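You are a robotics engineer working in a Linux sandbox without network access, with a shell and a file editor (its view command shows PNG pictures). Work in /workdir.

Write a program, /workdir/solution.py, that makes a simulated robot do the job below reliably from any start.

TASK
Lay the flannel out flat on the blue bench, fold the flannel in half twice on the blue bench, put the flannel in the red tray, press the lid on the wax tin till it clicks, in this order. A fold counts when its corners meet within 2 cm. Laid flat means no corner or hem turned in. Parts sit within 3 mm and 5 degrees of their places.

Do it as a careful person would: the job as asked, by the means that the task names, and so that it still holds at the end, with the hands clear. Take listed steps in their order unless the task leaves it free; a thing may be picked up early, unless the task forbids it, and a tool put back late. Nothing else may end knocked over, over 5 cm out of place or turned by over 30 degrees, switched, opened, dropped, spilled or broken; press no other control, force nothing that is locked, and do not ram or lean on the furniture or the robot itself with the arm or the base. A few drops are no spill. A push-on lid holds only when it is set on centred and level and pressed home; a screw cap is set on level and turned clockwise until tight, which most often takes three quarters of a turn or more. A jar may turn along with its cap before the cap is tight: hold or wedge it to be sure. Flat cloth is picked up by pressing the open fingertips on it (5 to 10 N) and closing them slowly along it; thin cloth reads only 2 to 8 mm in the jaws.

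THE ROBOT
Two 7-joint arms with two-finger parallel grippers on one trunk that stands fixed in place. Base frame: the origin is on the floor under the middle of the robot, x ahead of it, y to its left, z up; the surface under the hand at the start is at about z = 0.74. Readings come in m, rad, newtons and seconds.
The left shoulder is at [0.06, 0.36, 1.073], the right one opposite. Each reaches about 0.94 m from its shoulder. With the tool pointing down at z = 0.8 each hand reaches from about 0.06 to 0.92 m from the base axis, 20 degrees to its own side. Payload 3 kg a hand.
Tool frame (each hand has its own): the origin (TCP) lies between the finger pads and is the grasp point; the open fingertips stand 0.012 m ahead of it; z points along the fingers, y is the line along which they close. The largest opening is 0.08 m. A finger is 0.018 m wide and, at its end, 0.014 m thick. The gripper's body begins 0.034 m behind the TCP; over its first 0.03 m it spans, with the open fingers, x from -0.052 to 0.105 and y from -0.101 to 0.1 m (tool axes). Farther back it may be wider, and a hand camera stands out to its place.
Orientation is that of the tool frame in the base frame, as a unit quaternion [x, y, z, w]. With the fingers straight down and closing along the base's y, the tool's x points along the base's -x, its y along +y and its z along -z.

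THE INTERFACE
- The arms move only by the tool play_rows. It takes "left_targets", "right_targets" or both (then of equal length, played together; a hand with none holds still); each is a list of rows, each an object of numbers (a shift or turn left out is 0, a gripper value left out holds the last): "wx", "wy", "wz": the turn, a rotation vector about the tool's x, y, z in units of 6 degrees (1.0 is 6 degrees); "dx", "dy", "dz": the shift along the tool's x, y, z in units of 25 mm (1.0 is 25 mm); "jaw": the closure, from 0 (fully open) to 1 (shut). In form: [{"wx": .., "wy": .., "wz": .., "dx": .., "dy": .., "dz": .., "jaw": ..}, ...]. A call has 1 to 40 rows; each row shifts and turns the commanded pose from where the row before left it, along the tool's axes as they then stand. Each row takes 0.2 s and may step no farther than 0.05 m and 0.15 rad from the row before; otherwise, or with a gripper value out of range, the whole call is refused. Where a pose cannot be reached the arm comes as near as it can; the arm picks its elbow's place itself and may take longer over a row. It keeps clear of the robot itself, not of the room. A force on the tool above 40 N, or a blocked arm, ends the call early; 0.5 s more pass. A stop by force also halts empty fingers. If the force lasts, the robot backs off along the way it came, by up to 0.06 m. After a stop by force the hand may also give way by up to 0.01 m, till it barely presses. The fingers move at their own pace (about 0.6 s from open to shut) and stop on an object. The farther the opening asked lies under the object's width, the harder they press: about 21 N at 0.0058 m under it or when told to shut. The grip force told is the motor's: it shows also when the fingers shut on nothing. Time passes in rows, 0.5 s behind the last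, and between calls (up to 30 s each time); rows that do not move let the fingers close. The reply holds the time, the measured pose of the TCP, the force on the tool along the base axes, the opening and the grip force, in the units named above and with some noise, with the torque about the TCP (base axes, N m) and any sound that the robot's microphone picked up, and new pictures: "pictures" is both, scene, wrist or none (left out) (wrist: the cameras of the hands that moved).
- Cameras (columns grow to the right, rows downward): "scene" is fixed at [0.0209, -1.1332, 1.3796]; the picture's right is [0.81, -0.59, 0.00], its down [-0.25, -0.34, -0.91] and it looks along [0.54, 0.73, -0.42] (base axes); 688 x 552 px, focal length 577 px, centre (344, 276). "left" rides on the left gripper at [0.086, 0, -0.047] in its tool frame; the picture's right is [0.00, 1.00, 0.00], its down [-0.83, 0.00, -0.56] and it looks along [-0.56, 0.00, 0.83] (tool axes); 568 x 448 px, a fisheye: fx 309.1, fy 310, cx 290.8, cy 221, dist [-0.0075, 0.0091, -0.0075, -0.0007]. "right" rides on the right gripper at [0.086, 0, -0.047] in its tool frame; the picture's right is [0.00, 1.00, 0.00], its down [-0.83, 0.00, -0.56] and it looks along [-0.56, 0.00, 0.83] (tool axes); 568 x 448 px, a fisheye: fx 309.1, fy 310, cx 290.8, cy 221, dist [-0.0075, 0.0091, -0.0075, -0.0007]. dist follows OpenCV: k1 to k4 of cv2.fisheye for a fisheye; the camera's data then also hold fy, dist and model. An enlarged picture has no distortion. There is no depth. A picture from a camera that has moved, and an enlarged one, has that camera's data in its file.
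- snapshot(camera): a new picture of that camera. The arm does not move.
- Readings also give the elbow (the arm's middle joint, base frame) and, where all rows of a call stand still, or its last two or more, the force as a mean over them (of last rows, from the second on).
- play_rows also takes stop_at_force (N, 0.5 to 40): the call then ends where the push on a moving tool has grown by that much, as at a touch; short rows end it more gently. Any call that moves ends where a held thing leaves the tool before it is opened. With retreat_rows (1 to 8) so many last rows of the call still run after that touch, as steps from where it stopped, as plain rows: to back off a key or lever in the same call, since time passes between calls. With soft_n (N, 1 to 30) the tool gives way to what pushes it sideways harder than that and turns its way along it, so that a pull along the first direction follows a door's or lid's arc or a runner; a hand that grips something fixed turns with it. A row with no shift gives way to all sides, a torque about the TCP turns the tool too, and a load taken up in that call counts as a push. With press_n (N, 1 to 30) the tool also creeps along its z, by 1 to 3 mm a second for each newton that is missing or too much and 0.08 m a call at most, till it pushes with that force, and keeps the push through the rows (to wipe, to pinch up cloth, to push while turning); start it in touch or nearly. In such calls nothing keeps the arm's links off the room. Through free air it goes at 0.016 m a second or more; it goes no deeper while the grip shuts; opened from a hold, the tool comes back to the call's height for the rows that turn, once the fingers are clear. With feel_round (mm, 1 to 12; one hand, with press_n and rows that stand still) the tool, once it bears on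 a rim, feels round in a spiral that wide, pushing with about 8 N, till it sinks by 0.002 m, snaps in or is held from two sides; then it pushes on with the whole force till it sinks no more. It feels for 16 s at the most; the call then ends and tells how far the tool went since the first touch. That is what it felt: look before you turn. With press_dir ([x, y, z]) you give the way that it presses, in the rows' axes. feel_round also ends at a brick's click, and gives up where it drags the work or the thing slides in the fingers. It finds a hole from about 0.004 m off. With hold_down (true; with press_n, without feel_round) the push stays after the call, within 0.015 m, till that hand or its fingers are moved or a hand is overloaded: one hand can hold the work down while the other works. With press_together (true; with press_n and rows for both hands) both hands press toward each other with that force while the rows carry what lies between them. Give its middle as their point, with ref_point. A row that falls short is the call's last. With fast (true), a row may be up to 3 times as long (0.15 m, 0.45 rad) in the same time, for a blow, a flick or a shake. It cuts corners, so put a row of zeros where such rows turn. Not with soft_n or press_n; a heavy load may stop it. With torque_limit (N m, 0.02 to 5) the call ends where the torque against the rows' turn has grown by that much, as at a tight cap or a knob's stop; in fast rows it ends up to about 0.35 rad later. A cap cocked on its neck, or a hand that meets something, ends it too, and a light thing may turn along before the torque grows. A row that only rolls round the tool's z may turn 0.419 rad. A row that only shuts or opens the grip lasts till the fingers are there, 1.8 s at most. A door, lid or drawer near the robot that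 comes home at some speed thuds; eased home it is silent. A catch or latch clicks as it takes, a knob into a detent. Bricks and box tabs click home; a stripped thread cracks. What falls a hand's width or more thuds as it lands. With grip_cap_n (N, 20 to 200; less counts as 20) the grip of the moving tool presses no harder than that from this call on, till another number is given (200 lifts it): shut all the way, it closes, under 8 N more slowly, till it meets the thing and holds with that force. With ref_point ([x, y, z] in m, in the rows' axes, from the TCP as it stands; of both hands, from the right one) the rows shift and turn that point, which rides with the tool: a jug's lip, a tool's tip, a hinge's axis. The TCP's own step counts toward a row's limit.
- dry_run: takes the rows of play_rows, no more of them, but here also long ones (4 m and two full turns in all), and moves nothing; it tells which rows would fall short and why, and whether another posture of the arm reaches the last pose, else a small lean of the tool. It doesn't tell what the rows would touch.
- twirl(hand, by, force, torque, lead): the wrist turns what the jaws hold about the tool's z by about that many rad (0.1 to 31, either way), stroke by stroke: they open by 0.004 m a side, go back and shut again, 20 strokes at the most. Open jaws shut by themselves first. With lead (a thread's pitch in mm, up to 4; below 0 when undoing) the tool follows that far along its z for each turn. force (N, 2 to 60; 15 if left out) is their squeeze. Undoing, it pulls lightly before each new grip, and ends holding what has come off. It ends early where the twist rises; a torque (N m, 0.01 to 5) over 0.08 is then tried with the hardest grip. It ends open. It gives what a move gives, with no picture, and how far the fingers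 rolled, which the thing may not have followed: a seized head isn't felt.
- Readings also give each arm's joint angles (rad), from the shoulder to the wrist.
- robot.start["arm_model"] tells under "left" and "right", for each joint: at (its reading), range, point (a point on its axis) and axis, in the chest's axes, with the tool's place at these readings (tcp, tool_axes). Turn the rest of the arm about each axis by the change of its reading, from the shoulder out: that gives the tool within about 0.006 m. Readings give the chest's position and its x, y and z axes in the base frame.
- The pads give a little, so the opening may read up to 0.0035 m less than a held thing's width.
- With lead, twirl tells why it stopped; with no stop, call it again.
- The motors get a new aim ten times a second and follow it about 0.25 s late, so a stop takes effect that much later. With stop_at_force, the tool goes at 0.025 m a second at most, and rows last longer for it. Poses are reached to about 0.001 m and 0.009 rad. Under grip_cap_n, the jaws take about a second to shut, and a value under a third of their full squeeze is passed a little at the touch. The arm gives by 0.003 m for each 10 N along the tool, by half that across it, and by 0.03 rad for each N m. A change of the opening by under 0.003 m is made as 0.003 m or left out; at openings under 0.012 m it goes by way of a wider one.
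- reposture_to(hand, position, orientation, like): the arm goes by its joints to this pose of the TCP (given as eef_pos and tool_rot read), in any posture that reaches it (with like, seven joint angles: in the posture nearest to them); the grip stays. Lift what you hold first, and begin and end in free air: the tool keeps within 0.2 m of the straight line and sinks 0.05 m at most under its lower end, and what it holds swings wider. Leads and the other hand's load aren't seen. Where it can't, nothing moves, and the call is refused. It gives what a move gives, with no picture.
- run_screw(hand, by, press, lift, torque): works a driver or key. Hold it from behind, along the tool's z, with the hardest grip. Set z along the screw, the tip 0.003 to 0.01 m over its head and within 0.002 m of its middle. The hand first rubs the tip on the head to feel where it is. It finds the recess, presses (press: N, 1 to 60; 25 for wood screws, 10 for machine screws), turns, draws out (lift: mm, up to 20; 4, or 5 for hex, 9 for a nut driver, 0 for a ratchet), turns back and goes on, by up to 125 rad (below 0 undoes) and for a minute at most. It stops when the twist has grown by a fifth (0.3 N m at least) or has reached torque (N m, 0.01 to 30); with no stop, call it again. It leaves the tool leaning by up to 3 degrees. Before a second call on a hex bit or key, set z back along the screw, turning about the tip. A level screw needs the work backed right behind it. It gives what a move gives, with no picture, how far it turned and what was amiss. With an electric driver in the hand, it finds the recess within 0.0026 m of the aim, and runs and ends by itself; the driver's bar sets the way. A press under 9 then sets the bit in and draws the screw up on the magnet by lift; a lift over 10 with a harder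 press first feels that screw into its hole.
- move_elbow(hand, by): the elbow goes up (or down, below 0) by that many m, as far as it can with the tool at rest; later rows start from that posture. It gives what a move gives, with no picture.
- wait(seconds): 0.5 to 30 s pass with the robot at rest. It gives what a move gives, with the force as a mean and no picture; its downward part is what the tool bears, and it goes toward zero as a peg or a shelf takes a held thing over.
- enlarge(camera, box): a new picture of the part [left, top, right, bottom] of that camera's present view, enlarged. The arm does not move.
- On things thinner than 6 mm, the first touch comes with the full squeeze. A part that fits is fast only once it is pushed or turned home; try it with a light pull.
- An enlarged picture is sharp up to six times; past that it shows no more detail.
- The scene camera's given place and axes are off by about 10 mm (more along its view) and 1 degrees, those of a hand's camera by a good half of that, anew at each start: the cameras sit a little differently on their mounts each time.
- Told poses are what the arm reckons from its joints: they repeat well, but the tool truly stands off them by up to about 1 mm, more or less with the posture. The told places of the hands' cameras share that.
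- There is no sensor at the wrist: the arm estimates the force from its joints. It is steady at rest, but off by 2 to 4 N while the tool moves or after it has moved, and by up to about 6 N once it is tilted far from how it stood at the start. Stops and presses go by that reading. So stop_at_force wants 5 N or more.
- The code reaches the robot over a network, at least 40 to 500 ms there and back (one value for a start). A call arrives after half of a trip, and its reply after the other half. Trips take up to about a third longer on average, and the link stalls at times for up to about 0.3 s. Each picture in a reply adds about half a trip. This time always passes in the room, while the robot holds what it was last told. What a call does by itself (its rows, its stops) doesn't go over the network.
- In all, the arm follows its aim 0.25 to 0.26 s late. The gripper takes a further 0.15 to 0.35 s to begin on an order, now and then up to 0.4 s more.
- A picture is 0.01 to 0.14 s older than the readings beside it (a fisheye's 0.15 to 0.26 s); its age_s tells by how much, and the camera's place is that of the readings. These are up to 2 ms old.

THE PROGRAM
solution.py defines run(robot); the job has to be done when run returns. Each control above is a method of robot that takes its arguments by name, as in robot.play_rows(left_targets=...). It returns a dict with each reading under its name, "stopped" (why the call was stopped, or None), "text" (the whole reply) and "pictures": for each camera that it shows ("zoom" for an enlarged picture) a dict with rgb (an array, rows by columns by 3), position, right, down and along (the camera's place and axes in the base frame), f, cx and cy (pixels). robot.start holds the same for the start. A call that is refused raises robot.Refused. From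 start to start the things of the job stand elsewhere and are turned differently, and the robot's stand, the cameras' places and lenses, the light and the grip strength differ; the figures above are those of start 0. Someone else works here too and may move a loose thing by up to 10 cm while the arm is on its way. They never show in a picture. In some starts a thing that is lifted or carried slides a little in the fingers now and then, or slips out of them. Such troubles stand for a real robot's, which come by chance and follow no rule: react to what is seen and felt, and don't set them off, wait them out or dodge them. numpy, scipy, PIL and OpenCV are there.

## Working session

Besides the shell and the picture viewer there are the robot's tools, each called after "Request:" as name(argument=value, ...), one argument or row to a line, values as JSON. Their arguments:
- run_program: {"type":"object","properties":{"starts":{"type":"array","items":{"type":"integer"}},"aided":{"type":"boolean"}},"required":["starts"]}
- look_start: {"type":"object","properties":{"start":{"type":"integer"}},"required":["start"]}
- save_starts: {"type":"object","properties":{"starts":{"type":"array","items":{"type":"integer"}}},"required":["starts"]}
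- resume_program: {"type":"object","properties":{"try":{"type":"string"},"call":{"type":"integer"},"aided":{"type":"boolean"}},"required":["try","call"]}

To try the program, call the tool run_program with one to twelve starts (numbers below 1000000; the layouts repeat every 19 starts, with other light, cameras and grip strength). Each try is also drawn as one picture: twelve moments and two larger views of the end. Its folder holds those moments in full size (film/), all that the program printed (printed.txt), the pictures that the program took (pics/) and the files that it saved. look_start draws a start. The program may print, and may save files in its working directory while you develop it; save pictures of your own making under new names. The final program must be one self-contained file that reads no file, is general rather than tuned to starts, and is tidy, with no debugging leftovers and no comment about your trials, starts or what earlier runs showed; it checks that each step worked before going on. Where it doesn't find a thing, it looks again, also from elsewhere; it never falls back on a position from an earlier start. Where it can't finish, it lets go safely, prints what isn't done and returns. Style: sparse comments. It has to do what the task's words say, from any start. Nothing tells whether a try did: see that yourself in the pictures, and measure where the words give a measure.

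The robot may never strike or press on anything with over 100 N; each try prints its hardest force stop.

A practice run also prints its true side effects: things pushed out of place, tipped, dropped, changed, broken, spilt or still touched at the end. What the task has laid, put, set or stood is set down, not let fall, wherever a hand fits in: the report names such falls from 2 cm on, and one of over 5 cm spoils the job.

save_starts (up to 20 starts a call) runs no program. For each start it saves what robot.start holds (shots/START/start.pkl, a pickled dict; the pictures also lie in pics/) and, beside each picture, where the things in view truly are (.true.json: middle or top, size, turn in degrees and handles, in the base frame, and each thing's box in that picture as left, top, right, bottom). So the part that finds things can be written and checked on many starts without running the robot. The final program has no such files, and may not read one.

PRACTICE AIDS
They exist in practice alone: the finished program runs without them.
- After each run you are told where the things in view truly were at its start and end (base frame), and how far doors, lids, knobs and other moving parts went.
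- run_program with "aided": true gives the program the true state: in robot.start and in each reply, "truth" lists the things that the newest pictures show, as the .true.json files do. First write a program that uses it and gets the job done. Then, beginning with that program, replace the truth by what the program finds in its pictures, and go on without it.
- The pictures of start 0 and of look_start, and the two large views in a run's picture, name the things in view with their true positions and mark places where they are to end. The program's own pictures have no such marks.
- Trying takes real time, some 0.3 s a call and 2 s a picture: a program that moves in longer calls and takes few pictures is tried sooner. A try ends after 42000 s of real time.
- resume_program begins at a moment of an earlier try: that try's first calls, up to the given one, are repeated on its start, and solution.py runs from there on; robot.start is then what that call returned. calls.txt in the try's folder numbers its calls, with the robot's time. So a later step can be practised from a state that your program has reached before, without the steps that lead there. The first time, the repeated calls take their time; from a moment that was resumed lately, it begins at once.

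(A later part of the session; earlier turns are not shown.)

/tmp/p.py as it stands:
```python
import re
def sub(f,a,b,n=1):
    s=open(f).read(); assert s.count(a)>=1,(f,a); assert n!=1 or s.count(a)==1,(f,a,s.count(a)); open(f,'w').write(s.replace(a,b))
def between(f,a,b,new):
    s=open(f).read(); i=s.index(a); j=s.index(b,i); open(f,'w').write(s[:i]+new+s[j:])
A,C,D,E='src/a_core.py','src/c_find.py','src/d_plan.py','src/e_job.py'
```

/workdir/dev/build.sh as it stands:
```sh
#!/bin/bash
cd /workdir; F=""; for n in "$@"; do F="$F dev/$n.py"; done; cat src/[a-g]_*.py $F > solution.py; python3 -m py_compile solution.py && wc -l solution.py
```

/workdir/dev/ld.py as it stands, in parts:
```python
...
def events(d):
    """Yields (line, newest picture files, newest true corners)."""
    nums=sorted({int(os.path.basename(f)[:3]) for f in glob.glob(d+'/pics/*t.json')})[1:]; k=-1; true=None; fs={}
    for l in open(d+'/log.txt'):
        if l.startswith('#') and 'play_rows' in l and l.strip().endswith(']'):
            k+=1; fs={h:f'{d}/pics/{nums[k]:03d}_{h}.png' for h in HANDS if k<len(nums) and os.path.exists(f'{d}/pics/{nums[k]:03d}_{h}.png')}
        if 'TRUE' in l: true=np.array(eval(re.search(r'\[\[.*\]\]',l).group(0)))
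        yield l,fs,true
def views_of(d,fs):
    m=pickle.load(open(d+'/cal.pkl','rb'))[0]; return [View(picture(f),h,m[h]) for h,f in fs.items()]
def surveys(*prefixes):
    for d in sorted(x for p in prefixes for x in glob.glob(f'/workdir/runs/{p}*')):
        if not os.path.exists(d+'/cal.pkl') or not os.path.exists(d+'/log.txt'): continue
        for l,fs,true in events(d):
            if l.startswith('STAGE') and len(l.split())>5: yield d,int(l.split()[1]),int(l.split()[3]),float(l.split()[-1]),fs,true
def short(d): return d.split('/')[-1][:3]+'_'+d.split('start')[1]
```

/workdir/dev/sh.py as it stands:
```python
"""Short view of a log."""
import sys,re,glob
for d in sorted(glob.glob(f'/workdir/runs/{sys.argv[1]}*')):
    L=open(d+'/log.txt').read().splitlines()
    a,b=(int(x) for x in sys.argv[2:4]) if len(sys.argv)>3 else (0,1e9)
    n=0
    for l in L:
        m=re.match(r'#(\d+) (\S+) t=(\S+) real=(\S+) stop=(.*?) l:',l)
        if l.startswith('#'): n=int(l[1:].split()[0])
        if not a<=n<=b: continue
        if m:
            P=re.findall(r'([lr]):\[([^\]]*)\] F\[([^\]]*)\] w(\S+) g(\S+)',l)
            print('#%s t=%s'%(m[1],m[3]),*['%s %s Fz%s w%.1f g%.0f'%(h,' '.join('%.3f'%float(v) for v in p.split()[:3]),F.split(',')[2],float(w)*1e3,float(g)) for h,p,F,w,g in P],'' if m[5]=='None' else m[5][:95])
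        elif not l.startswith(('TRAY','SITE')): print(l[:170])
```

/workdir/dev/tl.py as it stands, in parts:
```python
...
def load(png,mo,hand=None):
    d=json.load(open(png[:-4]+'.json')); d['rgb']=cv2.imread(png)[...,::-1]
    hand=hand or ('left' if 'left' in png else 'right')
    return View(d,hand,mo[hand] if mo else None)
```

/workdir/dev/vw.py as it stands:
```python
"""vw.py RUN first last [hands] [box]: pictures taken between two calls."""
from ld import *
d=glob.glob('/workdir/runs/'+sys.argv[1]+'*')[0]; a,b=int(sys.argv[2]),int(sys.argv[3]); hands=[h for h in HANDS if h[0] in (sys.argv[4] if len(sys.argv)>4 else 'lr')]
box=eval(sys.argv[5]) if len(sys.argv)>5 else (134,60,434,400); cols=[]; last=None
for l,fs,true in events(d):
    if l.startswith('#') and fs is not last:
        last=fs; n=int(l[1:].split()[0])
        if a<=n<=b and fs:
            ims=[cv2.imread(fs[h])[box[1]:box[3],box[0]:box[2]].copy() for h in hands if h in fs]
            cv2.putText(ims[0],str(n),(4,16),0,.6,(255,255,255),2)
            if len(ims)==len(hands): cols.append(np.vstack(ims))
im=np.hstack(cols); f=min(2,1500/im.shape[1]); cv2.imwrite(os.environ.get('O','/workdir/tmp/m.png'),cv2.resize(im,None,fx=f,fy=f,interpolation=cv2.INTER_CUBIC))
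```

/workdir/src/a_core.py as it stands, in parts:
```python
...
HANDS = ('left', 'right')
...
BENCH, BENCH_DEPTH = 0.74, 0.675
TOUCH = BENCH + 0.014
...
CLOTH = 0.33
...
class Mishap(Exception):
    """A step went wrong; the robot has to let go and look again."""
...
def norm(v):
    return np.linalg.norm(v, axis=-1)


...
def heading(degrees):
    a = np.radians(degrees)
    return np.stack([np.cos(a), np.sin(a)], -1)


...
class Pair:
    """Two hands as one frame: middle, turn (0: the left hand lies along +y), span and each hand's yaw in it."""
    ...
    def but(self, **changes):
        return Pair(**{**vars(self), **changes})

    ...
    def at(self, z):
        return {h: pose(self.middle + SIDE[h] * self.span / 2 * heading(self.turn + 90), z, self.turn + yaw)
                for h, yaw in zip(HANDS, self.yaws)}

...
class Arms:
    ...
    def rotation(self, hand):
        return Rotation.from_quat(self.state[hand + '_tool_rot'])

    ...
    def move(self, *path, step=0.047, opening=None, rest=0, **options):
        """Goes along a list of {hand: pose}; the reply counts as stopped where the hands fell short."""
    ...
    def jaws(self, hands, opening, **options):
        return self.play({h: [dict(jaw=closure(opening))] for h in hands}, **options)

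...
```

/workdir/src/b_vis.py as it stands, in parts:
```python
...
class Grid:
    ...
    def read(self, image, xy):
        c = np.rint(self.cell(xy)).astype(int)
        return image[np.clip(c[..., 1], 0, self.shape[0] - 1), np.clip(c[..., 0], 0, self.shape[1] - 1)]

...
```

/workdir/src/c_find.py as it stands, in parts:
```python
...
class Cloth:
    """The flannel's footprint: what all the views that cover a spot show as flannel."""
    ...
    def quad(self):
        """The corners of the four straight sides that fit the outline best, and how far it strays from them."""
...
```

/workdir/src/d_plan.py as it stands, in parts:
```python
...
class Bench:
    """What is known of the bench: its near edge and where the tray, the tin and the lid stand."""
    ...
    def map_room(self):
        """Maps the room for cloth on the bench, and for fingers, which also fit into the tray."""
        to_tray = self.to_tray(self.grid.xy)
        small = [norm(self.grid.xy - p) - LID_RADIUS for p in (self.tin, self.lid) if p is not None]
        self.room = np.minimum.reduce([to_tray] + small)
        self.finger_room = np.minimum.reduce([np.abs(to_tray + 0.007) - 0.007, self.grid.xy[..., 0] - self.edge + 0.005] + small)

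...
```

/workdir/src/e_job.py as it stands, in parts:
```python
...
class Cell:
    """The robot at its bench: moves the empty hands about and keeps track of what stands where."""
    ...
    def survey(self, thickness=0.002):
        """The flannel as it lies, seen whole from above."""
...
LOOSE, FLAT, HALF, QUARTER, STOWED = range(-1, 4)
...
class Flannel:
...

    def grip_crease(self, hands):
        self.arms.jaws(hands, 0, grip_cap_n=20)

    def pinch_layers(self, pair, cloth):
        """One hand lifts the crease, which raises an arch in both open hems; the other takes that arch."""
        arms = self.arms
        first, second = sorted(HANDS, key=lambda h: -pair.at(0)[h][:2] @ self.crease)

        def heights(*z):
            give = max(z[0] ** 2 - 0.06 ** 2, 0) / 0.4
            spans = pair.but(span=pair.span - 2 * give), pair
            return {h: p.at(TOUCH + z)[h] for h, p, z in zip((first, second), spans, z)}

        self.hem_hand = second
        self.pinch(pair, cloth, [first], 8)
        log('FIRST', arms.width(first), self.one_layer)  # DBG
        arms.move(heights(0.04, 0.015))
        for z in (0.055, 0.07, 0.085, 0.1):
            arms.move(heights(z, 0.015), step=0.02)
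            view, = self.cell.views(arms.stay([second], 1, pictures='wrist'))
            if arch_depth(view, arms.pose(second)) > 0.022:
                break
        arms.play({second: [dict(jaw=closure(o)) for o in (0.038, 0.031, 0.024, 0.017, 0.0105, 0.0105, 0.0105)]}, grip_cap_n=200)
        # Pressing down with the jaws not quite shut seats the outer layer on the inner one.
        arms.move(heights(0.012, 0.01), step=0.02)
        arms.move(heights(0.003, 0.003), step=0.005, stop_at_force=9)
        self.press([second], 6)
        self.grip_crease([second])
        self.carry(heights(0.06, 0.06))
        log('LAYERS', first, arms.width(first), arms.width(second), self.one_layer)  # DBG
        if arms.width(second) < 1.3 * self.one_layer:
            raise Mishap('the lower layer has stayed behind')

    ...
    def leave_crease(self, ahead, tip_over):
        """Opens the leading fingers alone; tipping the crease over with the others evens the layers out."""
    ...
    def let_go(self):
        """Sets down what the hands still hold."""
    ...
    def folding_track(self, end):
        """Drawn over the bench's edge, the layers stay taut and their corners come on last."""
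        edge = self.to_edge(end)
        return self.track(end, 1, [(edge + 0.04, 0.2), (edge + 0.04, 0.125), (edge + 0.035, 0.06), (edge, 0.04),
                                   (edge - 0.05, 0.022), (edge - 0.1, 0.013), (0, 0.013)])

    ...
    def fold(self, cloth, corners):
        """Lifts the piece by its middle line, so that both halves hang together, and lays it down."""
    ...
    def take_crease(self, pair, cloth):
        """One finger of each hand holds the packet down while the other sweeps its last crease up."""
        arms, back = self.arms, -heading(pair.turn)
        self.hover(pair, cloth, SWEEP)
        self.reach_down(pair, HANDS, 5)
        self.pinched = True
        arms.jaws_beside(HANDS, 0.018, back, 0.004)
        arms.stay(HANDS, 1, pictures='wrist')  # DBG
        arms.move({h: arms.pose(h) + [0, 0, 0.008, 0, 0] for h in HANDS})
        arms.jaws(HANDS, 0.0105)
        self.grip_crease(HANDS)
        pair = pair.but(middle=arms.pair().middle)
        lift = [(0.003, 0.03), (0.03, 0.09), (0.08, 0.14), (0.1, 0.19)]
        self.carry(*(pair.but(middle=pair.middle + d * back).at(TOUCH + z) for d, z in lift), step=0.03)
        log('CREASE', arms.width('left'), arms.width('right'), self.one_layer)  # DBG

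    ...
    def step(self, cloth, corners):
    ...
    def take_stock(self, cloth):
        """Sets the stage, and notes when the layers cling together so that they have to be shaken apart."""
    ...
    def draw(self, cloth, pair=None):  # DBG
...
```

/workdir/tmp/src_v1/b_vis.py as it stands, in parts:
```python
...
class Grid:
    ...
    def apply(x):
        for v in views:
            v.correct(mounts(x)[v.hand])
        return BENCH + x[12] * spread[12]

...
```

```bash
cd /workdir; cat > /tmp/e.py <<'E'
exec(open('/tmp/p.py').read())
sub(E,'''    def grip_crease(self, hands):
        self.arms.jaws(hands, 0, grip_cap_n=20)
''','''    def grip_crease(self, hands):
        """Shuts the jaws; fails where a stiff bit of crease props them open, for then the inner layer would drop out."""
        self.arms.jaws(hands, 0, grip_cap_n=20)
        return max(map(self.arms.width, hands)) < 0.009
''')
sub(E,"""        self.grip_crease([second])
""","""        if not self.grip_crease([second]):
            raise Mishap('the hems are wedged in the jaws')
""")
sub(E,"""        self.grip_crease(HANDS)
""","""        if not self.grip_crease(HANDS):
            arms.move(pair.at(TOUCH + 0.013), step=0.01)
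            self.leave_crease(-back, True)
            self.pinched = False
            raise Mishap('the crease is wedged in the jaws')
""")
E
python3 /tmp/e.py; grep -E '^(HOLD (fold|stow)|LAYERS)' runs/046_start82/log.txt runs/046_start93/log.txt | cut -c1-150; grep -E '^#(218|100) ' runs/046_start93/log.txt runs/046_start82/log.txt | cut -c1-260
cat > dev/mk2.py <<'E'
import pickle,sys,numpy as np
out='CASES = {\n'
for t,run in ((511.0,'046_start93'),(222.9,'046_start82')):
    m,_,edge,tray,tin,lid=pickle.load(open(f'/workdir/runs/{run}/cal.pkl','rb'))
    out+=f"    {t}: ({ {h: v.tolist() for h,v in m.items()} }, {float(edge)}, {tray[0].tolist()}, {tin.tolist()}, {lid.tolist()}),\n"
open('/workdir/dev/u0.py','w').write(out+'}\n')
E
python3 dev/mk2.py; cat > dev/u1.py <<'E'
def setup(robot):
    cell = Cell(robot)
    key = min(CASES, key=lambda t: abs(t - robot.start['t']))
    m, edge, tray, tin, lid = CASES[key]
    cell.mounts = {h: np.array(v) for h, v in m.items()}
    cell.bench = b = Bench(edge); b.tray, b.tin, b.lid = (np.array(tray), 0), np.array(tin), np.array(lid); b.map_room()
    pickle.dump((cell.mounts, BENCH, b.edge, b.tray, b.tin, b.lid), open('cal.pkl', 'wb'))
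    arms = cell.arms
    arms.splay = round(np.degrees(np.arccos(-arms.rotation('left').apply([0, 0, 1])[2])) / 3) * 3
    return key, cell, Flannel(cell), arms


def run(robot):
    key, cell, f, arms = setup(robot)
    print('splay', arms.splay)
    try:
        if key == 511.0:
            pair = Pair([0.4081, -0.0584], -86.54, 0.148, [-90, 90])
            f.stage, f.crease, f.one_layer = HALF, heading(4), 0.0025
            f.pinch = lambda *a: None
            f.plan_fold = lambda *a: (pair, f.folding_track(pair.but(middle=[0.466, 0], turn=0)))
            f.draw = lambda *a: None
            f.fold(None, None)
            del f.draw
        else:
            f.stage, f.crease, f.one_layer, f.hem_hand = QUARTER, heading(0), 0.0025, 'right'
            now = arms.pair(); pair = now.but(middle=now.middle + 0.0135 * heading(now.turn))
            print(f.grip_crease(HANDS))
            arms.move(pair.at(TOUCH + 0.013), step=0.01)
            f.leave_crease(heading(pair.turn), True)
    except Mishap as m:
        print('mishap', m); f.let_go()
    for _ in range(1 + (key != 511.0)):
        arms.splay = 0
        cloth = cell.survey(0.008); corners = f.take_stock(cloth); f.draw(cloth); print('stage', f.stage)
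        if key != 511.0 and f.stage == QUARTER:
            try:
                f.step(cloth, corners)
            except Mishap as m:
                print('mishap', m); f.let_go()
    print(*[l[:140] for l in open('log.txt') if l.startswith(('ARCH', 'LAYERS', 'SHAPE', 'CREASE'))])
E
dev/build.sh u0 u1
```

```text
runs/046_start82/log.txt:HOLD fold 0 [ 0.5352 -0.0959] -92.96398038514954 to [ 0.532 -0.072] 0
runs/046_start82/log.txt:HOLD fold 1 [ 0.4665 -0.0692] -90.81800803290825 to [ 0.556 -0.024] 0
runs/046_start82/log.txt:LAYERS left 0.004 0.005 0.0025
runs/046_start82/log.txt:HOLD stow [ 0.5751 -0.0155] 8.731039812967992 0 6
runs/046_start93/log.txt:HOLD fold 0 [ 0.4746 -0.0506] 0.4025696983753164 to [ 0.472 -0.054] 4
runs/046_start93/log.txt:HOLD fold 1 [ 0.4081 -0.0584] -86.53970294053055 to [0.466 0.   ] 0
runs/046_start93/log.txt:LAYERS left 0.0032 0.0023 0.0025
runs/046_start93/log.txt:HOLD fold 0 [ 0.4753 -0.0611] -0.2834293540350359 to [ 0.472 -0.054] 4
runs/046_start93/log.txt:HOLD fold 1 [ 0.4103 -0.0571] -87.24348937999241 to [0.466 0.   ] 0
runs/046_start93/log.txt:LAYERS left 0.004 0.0023 0.0025
runs/046_start93/log.txt:#100 play_rows t=240.3 real=8.0 stop=None l:[  0.3837   0.0423   0.7762 -60.1002  -0.4539] F[0.5, 0.7, 1.8] w0.0038 g21.0 r:[  0.4598  -0.1032   0.7751 150.3433  -0.2801] F[0.3, 0.3, -0.5] w0.0022 g21.4
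runs/046_start93/log.txt:#218 play_rows t=511.0 real=16.0 stop=None l:[   0.4812   -0.0534    0.7761 -176.4475   -0.0751] F[0.6, 0.4, 0.5] w0.0032 g21.4 r:[ 0.3347 -0.063   0.8396  3.4474 -0.043 ] F[1.0, -0.1, -1.4] w0.0452 g0.1
runs/046_start82/log.txt:#100 play_rows t=222.9 real=31.8 stop=None l:[  0.5514   0.0488   0.7629 -81.3664   0.4468] F[-0.9, -1.1, -0.3] w0.011 g0.0 r:[ 0.5718 -0.0849  0.7635 98.9268  0.1411] F[0.4, -0.2, -0.2] w0.0127 g14.7
runs/046_start82/log.txt:#218 dry 21 every row is in reach
1829 solution.py
```

Request:
resume_program(
  try="046_start93",
  call=218,
  aided=true,
)

```text
start 93: the program ran to its end; ended at 543 s after 21 calls; force stops 0; side effects: none; picture: runs/047_start93/film.png
truly, at the start (base frame, m): flannel middle [0.447, -0.098, 0.76], its own corners [[0.473, -0.087, 0.741], [0.549, -0.155, 0.741], [0.458, -0.193, 0.741], [0.312, -0.019, 0.741]], 34% lying open; blue bench top [0.598, -0.15, 0.74], turned -90.0 degrees; red tray top [0.45, 0.28, 0.744], turned -90.0 degrees; wax tin middle [0.416, -0.295, 0.753], turned 72.0 degrees; wax tin lid middle [0.515, -0.375, 0.746], turned -102.0 degrees; red tray middle [0.45, 0.28, 0.755], turned -90.0 degrees
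truly, at the end (base frame, m): flannel middle [0.427, -0.059, 0.749], its own corners [[0.379, -0.192, 0.741], [0.37, 0.07, 0.75], [0.379, 0.084, 0.741], [0.39, -0.198, 0.75]], 36% lying open; blue bench top [0.598, -0.15, 0.74], turned -90.0 degrees; red tray top [0.45, 0.28, 0.744], turned -90.0 degrees; wax tin middle [0.416, -0.295, 0.753], turned 72.0 degrees; wax tin lid middle [0.515, -0.375, 0.746], turned -102.0 degrees; red tray middle [0.45, 0.28, 0.755], turned -90.0 degrees
splay 9
mishap the lower layer has stayed behind
stage -1
ARCH [ -2  -1  -1  -3  -7 -10 -11  -9  -7  -8  -9  -8  -4   0   1   0]
 ARCH [ -6  -5  -4  -5  -8 -14 -18 -18 -13 -13 -12  -8  -5  -3  -3  -4]
 ARCH [-11 -12 -12 -13 -15 -17 -20 -22 -25 -22 -17 -14 -11  -9 -10 -11]
 ARCH [-16 -18 -20 -22 -23 -25 -29 -30 -30 -30 -28 -24 -19 -16 -15 -17]
 LAYERS left 0.0032 0.002 0.0025
 SHAPE 2 off [0.0259 0.0033 0.1139 0.0069] stray 0.0241 blunt 0.0342 skew 0.0099 area 0.352 [[0.512, -0.152], [0.516, 0.038], [0.352, 0.079], SHAPE 1 off [-0.1391  0.0033 -0.0511  0.0069] stray 0.0241 blunt 0.0342 skew 0.0099 area 0.352 [[0.512, -0.152], [0.516, 0.038], [0.352, 0.0 SHAPE 0 off [-0.1391 -0.1617 -0.0511 -0.1581] stray 0.0241 blunt 0.0342 skew 0.0099 area 0.352 [[0.512, -0.152], [0.516, 0.038], [0.352, 0.0
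```

Request:
resume_program(
  try="046_start82",
  call=100,
  aided=true,
)

```text
start 82: the program ran to its end; ended at 286 s after 27 calls; force stops 0; side effects: none; picture: runs/048_start82/film.png
truly, at the start (base frame, m): flannel middle [0.628, -0.106, 0.76], its own corners [[0.645, -0.104, 0.741], [0.734, -0.163, 0.741], [0.63, -0.21, 0.741], [0.507, -0.005, 0.741]], 31% lying open; blue bench top [0.698, -0.2, 0.74], turned -90.0 degrees; red tray top [0.55, 0.23, 0.744], turned -90.0 degrees; wax tin middle [0.466, -0.47, 0.753], turned -142.0 degrees; wax tin lid middle [0.48, -0.277, 0.746], turned -146.0 degrees; red tray middle [0.55, 0.23, 0.755], turned -90.0 degrees
truly, at the end (base frame, m): flannel middle [0.535, 0.228, 0.747], its own corners [[0.446, 0.163, 0.745], [0.444, 0.159, 0.747], [0.444, 0.158, 0.748], [0.472, 0.144, 0.75]], 27% lying open; blue bench top [0.698, -0.2, 0.74], turned -90.0 degrees; red tray top [0.55, 0.23, 0.744], turned -90.0 degrees; wax tin middle [0.466, -0.47, 0.753], turned -142.0 degrees; wax tin lid middle [0.478, -0.28, 0.746], turned -141.0 degrees; red tray middle [0.55, 0.23, 0.755], turned -90.0 degrees
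splay 6
False
stage 2
solution.py:358: RuntimeWarning: overflow encountered in scalar multiply
  return t * (1 + t2 * (self.k[0] + t2 * (self.k[1] + t2 * (self.k[2] + t2 * self.k[3]))))
solution.py:376: RuntimeWarning: invalid value encountered in sin
  return np.concatenate([n * (np.sin(t) / r)[..., None], np.cos(t)[..., None]], -1) @ self.axes.T
solution.py:376: RuntimeWarning: invalid value encountered in cos
  return np.concatenate([n * (np.sin(t) / r)[..., None], np.cos(t)[..., None]], -1) @ self.axes.T
stage 3
SHAPE 2 off [ 0.0045 -0.0066 -0.001   0.0055] stray 0.0057 blunt 0.0069 skew 0.0107 area 0.253 [[0.443, -0.12], [0.611, -0.098], [0.586, 0.0 SHAPE 2 off [ 0.0045 -0.0066 -0.001   0.0055] stray 0.0057 blunt 0.0069 skew 0.0107 area 0.253 [[0.443, -0.12], [0.611, -0.098], [0.586, 0.0 CREASE 0.0045 0.004 0.0025
 SHAPE 2 off [-0.0012 -0.0003  0.0117  0.0075] stray 0.0079 blunt 0.0096 skew 0.0012 area 0.265 [[0.615, 0.142], [0.623, 0.306], [0.459, 0.32
```

```bash
cd /workdir/dev; O=/workdir/tmp/a.png python3 vw.py 047_start93 1 12 r '(60,60,520,400)'; python3 sh.py 047_start93 1 20 | cut -c1-150 ; python3 sh.py 048_start82 1 30 | grep -E 'TRUE|^[A-Z]' | cut -c1-150;  O=/workdir/tmp/b.png python3 vw.py 048_start82 1 30 r '(100,40,480,400)'
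```

```text
#1 t=512.2 l 0.482 -0.054 0.794 Fz 0.6 w3.2 g21 r 0.335 -0.064 0.768 Fz -0.9 w45.2 g0 
#2 t=513.0 l 0.482 -0.054 0.809 Fz 0.3 w3.2 g21 r 0.334 -0.062 0.769 Fz -0.2 w45.2 g0 
#3 t=513.9 l 0.482 -0.054 0.808 Fz 0.2 w3.2 g21 r 0.334 -0.062 0.769 Fz -0.2 w45.2 g0 
    TRUE [[0.37, -0.22, 0.746], [0.349, 0.096, 0.752], [0.349, 0.099, 0.741], [0.366, -0.217, 0.746]] 0.45 0.812
ARCH [ -2  -1  -1  -3  -7 -10 -11  -9  -7  -8  -9  -8  -4   0   1   0]
#4 t=514.8 l 0.478 -0.054 0.824 Fz 0.1 w3.2 g22 r 0.335 -0.063 0.770 Fz -0.3 w45.2 g0 
#5 t=515.7 l 0.478 -0.054 0.824 Fz 1.5 w3.2 g22 r 0.334 -0.063 0.770 Fz -0.6 w45.2 g0 
    TRUE [[0.379, -0.215, 0.745], [0.358, 0.094, 0.752], [0.359, 0.097, 0.741], [0.374, -0.212, 0.746]] 0.42 0.827
ARCH [ -6  -5  -4  -5  -8 -14 -18 -18 -13 -13 -12  -8  -5  -3  -3  -4]
#6 t=516.7 l 0.473 -0.054 0.839 Fz 1.3 w3.2 g21 r 0.334 -0.063 0.768 Fz -1.1 w45.2 g0 
#7 t=517.5 l 0.473 -0.054 0.839 Fz 1.5 w3.2 g22 r 0.334 -0.063 0.768 Fz -1.0 w45.2 g0 
    TRUE [[0.387, -0.209, 0.745], [0.372, 0.089, 0.751], [0.373, 0.092, 0.741], [0.382, -0.206, 0.745]] 0.38 0.843
ARCH [-11 -12 -12 -13 -15 -17 -20 -22 -25 -22 -17 -14 -11  -9 -10 -11]
#8 t=518.5 l 0.466 -0.054 0.853 Fz 0.6 w3.2 g21 r 0.335 -0.063 0.769 Fz -1.6 w45.2 g0 
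#9 t=519.4 l 0.466 -0.055 0.854 Fz 0.9 w3.2 g22 r 0.334 -0.063 0.769 Fz -1.6 w45.2 g0 
    TRUE [[0.398, -0.202, 0.744], [0.384, 0.083, 0.751], [0.385, 0.086, 0.741], [0.393, -0.2, 0.744]] 0.35 0.857
ARCH [-16 -18 -20 -22 -23 -25 -29 -30 -30 -30 -28 -24 -19 -16 -15 -17]
#10 t=522.9 l 0.466 -0.055 0.854 Fz 0.9 w3.2 g22 r 0.334 -0.063 0.769 Fz -1.6 w10.1 g0 
#11 t=524.6 l 0.483 -0.055 0.766 Fz 2.4 w3.2 g21 r 0.335 -0.062 0.763 Fz 0.1 w10.1 g0 
#12 t=525.7 l 0.481 -0.054 0.757 Fz 2.8 w3.2 g22 r 0.334 -0.064 0.757 Fz 1.1 w10.1 g0 
#13 t=527.0 l 0.481 -0.054 0.757 Fz 2.8 w3.2 g21 r 0.334 -0.063 0.755 Fz -0.1 w10.1 g0 
#14 t=528.2 l 0.481 -0.053 0.757 Fz 2.8 w3.2 g22 r 0.334 -0.063 0.754 Fz 5.8 w10.1 g0 
    TORQUE [-0.14, 0.01, 0.05] [-0.28, 0.19, 0.0]
#15 t=529.5 l 0.481 -0.053 0.757 Fz 2.7 w3.2 g22 r 0.334 -0.063 0.754 Fz 5.9 w10.1 g0 
    TORQUE [-0.14, -0.02, 0.05] [-0.26, 0.17, -0.03]
#16 t=531.3 l 0.481 -0.054 0.757 Fz 3.0 w3.2 g21 r 0.334 -0.064 0.754 Fz 6.8 w2.0 g20 
    TORQUE [-0.13, 0.02, 0.06] [-0.11, 0.3, -0.04]
#17 t=532.4 l 0.482 -0.053 0.813 Fz 1.1 w3.2 g22 r 0.335 -0.063 0.811 Fz -1.5 w2.0 g20 
LAYERS left 0.0032 0.002 0.0025
#18 t=534.9 l 0.483 -0.054 0.766 Fz 3.0 w3.2 g22 r 0.335 -0.062 0.767 Fz 1.4 w2.0 g20 
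#19 t=536.4 l 0.482 -0.054 0.767 Fz 1.9 w44.6 g0 r 0.335 -0.062 0.766 Fz -0.2 w44.6 g0 
#20 t=540.7 l 0.549 0.041 1.080 Fz 2.6 w44.6 g0 r 0.550 -0.262 1.079 Fz -0.4 w44.6 g0 
    TRUE [[0.379, -0.192, 0.741], [0.37, 0.07, 0.75], [0.379, 0.084, 0.741], [0.39, -0.198, 0.75]] 0.36 0.79
    TRUE [[0.449, -0.116, 0.741], [0.443, -0.114, 0.741], [0.441, -0.115, 0.743], [0.456, -0.119, 0.746]] 0.27 0.759
SHAPE 2 off [ 0.0045 -0.0066 -0.001   0.0055] stray 0.0057 blunt 0.0069 skew 0.0107 area 0.253 [[0.443, -0.12], [0.611, -0.098], [0.586, 0.058], [0.42
SHAPE 2 off [ 0.0045 -0.0066 -0.001   0.0055] stray 0.0057 blunt 0.0069 skew 0.0107 area 0.253 [[0.443, -0.12], [0.611, -0.098], [0.586, 0.058], [0.42
STATE 1 call 6 area 0.25 [(121, 0.6, 0.47, False), (98, 2.2, 0.34, (165, 156)), (95, 2.0, 0.25, (156, 160)), (98, 1.6, 0.25, (160, 161))]
    TRUE [[0.449, -0.116, 0.741], [0.443, -0.114, 0.741], [0.441, -0.115, 0.743], [0.456, -0.119, 0.746]] 0.27 0.759
STATE 2 call 8 area 0.25 [(121, 0.6, 0.47, False), (98, 2.2, 0.34, (165, 156)), (95, 2.0, 0.25, (156, 160)), (98, 1.6, 0.25, (160, 161))]
HOLD stow [ 0.592  -0.0155] 9.075920962185421 0 6
    TRUE [[0.449, -0.116, 0.741], [0.443, -0.114, 0.741], [0.441, -0.115, 0.743], [0.456, -0.119, 0.746]] 0.27 0.759
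    TRUE [[0.452, -0.116, 0.741], [0.446, -0.114, 0.741], [0.445, -0.114, 0.743], [0.459, -0.118, 0.746]] 0.24 0.764
CREASE 0.0045 0.004 0.0025
    TRUE [[0.401, 0.16, 0.771], [0.398, 0.153, 0.773], [0.387, 0.153, 0.773], [0.383, 0.141, 0.801]] 0.07 0.948
    TRUE [[0.446, 0.163, 0.745], [0.444, 0.159, 0.747], [0.444, 0.159, 0.748], [0.464, 0.149, 0.75]] 0.24 0.776
    TRUE [[0.446, 0.163, 0.745], [0.444, 0.159, 0.747], [0.444, 0.158, 0.748], [0.472, 0.144, 0.75]] 0.27 0.767
SHAPE 2 off [-0.0012 -0.0003  0.0117  0.0075] stray 0.0079 blunt 0.0096 skew 0.0012 area 0.265 [[0.615, 0.142], [0.623, 0.306], [0.459, 0.325], [0.442
STATE 3 call 27 area 0.27 [(99, 1.4, 0.17, (165, 175)), (140, 0.9, 1.24, False), (130, 1.3, 0.75, False), (114, 1.0, 0.6, False), (91, 2.0, 0.32, (160
```

View /workdir/tmp/a.png

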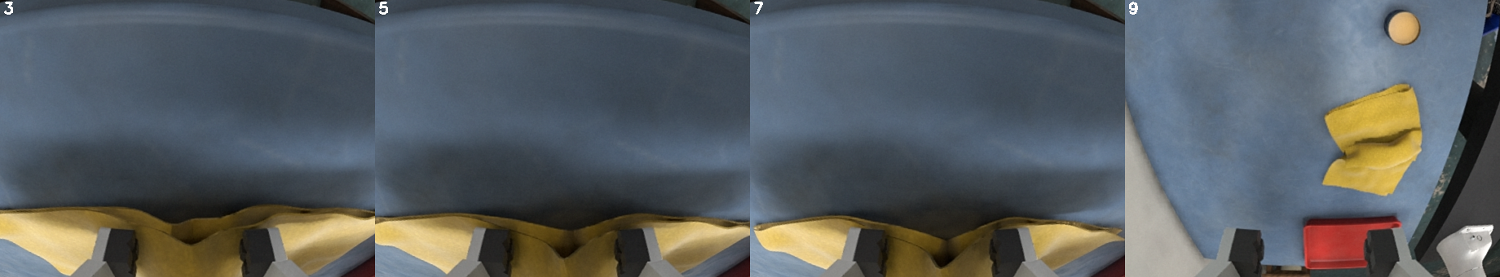

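View /workdir/runs/048_start82/film.png

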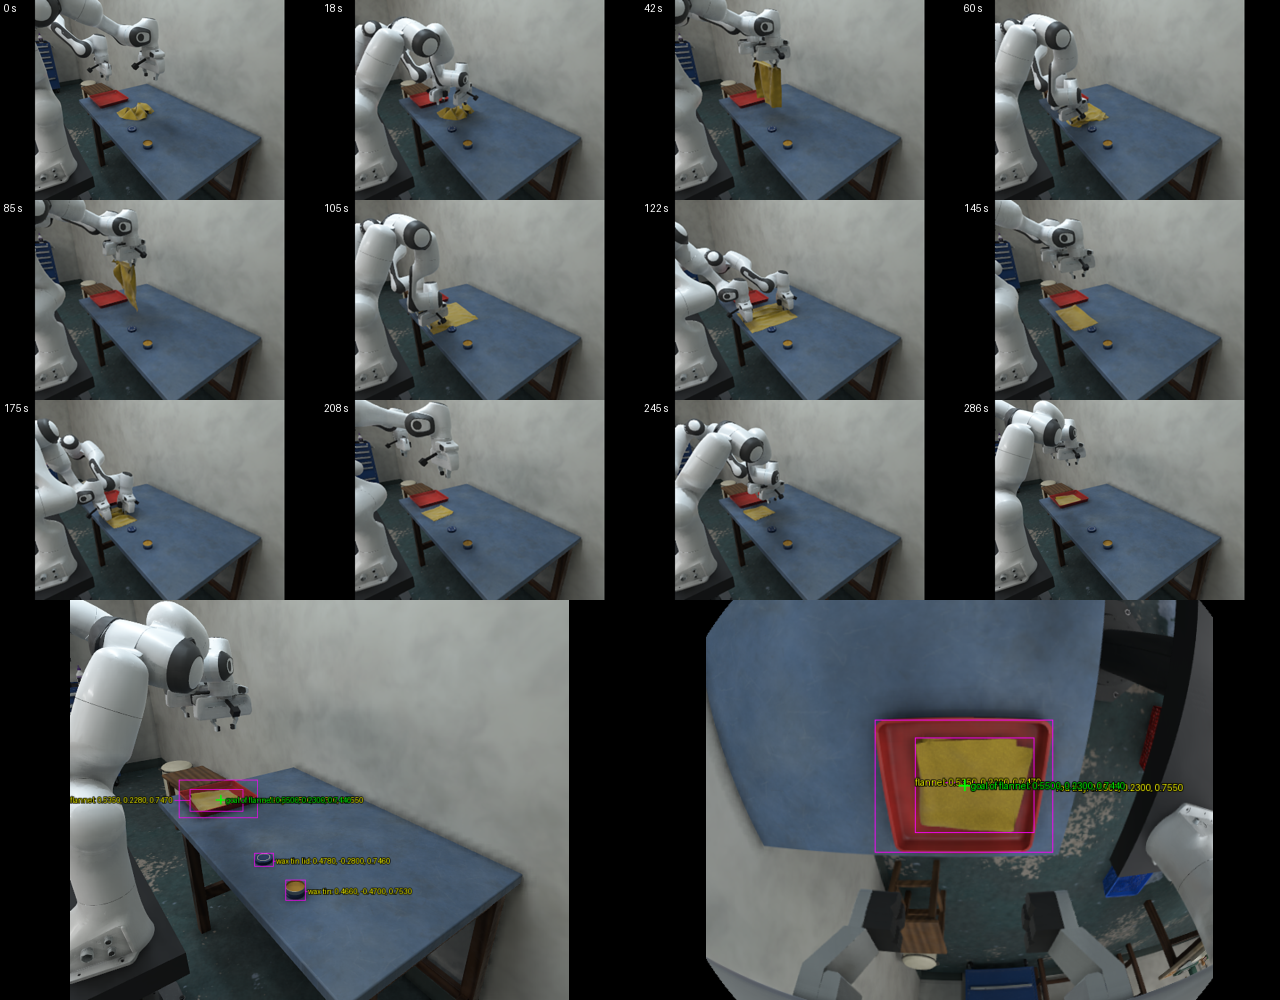

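```bash
cd /workdir/dev; cat > qa.py <<'E'
"""Quarter-folded states: true gap against the outline's figures."""
from ld import *
R=[]
for d,st,call,area,fs,true in surveys(*sys.argv[1:]):
    if 0.2<area<0.31 and true is not None:
        gap=max(norm(a-b) for a in true for b in true)
        if gap<0.07: R.append((gap,d,st,call,fs,true))
for d in glob.glob('/workdir/runs/048*'):
    for l,fs,true in events(d):
        if l.startswith('SHAPE 2'): R.append((max(norm(a-b) for a in true for b in true),d,3 if true[0,1]>0.1 else 2,0,fs,true))
pickle.dump(R,open('/workdir/tmp/qa.pkl','wb'))
for gap,d,st,call,fs,true in sorted(R,key=lambda r:r[0]):
    c=Cloth(views_of(d,fs),BENCH+0.008); corners,stray=c.quad(); sides=norm(np.roll(corners,-1,0)-corners)-CLOTH/2
    k=norm(corners-true[:,:2].mean(0)).argmin()
    print('%.0f'%(gap*1e3),short(d),st,call,'off',np.roll(sides*1e3,-k).round(),'stray %.1f'%(stray*1e3),'blunt',np.roll([norm(c.line-p).min()*1e3 for p in corners],-k).round(),'corners',(norm(true[:,:2]-corners[k])*1e3).round()[np.argsort(true[:,2])],'z',np.sort(true[:,2]*1e3-740).round())
E
python3 qa.py 040 042 043 044 045 046
```

```text
9 046_88 3 227 off [6. 0. 1. 1.] stray 3.9 blunt [2. 6. 2. 2.] corners [6. 3. 3. 4.] z [ 6.  8. 10. 12.]
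10 046_79 3 284 off [8. 2. 3. 2.] stray 4.3 blunt [4. 7. 3. 4.] corners [6. 1. 2. 4.] z [ 6.  9. 14. 14.]
10 046_82 2 90 off [-3. -3. -2. -3.] stray 3.6 blunt [1. 2. 2. 5.] corners [8. 1. 1. 1.] z [1. 1. 3. 8.]
10 046_76 3 308 off [4. 0. 3. 2.] stray 3.7 blunt [2. 5. 2. 3.] corners [3. 2. 7. 2.] z [ 5.  6.  8. 15.]
13 046_92 3 136 off [ 7. -0.  2.  1.] stray 3.5 blunt [4. 5. 3. 4.] corners [7. 2. 5. 4.] z [ 5.  7. 15. 16.]
15 046_76 2 288 off [-2. -3.  0. -2.] stray 4.2 blunt [1. 6. 2. 2.] corners [8. 1. 2. 4.] z [ 1.  1.  2. 11.]
15 046_94 2 309 off [ 3. -2.  2.  2.] stray 4.6 blunt [3. 7. 2. 2.] corners [13.  4.  2.  3.] z [ 1.  1.  2. 10.]
16 046_88 2 206 off [ 3. -6.  1.  2.] stray 4.6 blunt [4. 7. 1. 4.] corners [ 7.  2. 13.  2.] z [1. 3. 3. 5.]
16 048_82 2 0 off [  3. -10.   3.   6.] stray 6.0 blunt [8. 3. 5. 8.] corners [10.  7.  5. 17.] z [1. 1. 3. 6.]
16 048_82 2 0 off [  3. -10.   3.   6.] stray 6.0 blunt [8. 3. 5. 8.] corners [10.  7.  5. 17.] z [1. 1. 3. 6.]
17 045_58 2 178 off [10. -9. -2.  4.] stray 8.0 blunt [10.  4.  0.  3.] corners [ 5. 11.  5. 14.] z [1. 1. 3. 8.]
17 046_79 2 264 off [ 2. -3.  3.  0.] stray 4.1 blunt [2. 5. 4. 6.] corners [14.  4.  2.  2.] z [ 1.  3.  8. 10.]
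17 046_92 2 115 off [ 2. -4.  1. -1.] stray 4.1 blunt [2. 6. 4. 2.] corners [14.  4.  4.  1.] z [ 1.  2.  8. 11.]
19 046_80 2 313 off [ 3. -6. -2.  0.] stray 4.2 blunt [2. 6. 0. 5.] corners [18.  6.  3.  1.] z [1. 1. 2. 5.]
21 045_58 -1 198 off [13. -1.  3.  4.] stray 7.8 blunt [10.  6.  1.  6.] corners [17. 12.  8.  7.] z [ 5. 14. 15. 18.]Traceback (most recent call last):
  File "/workdir/dev/qa.py", line 13, in <module>
    c=Cloth(views_of(d,fs),BENCH+0.008); corners,stray=c.quad(); sides=norm(np.roll(corners,-1,0)-corners)-CLOTH/2
  File "<string>", line 632, in __init__
    return _nx.concatenate(arrs, 0, dtype=dtype, casting=casting)
           ~~~~~~~~~~~~~~~^^^^^^^^^^^^^^^^^^^^^^^^^^^^^^^^^^^^^^^
ValueError: need at least one array to concatenate
```

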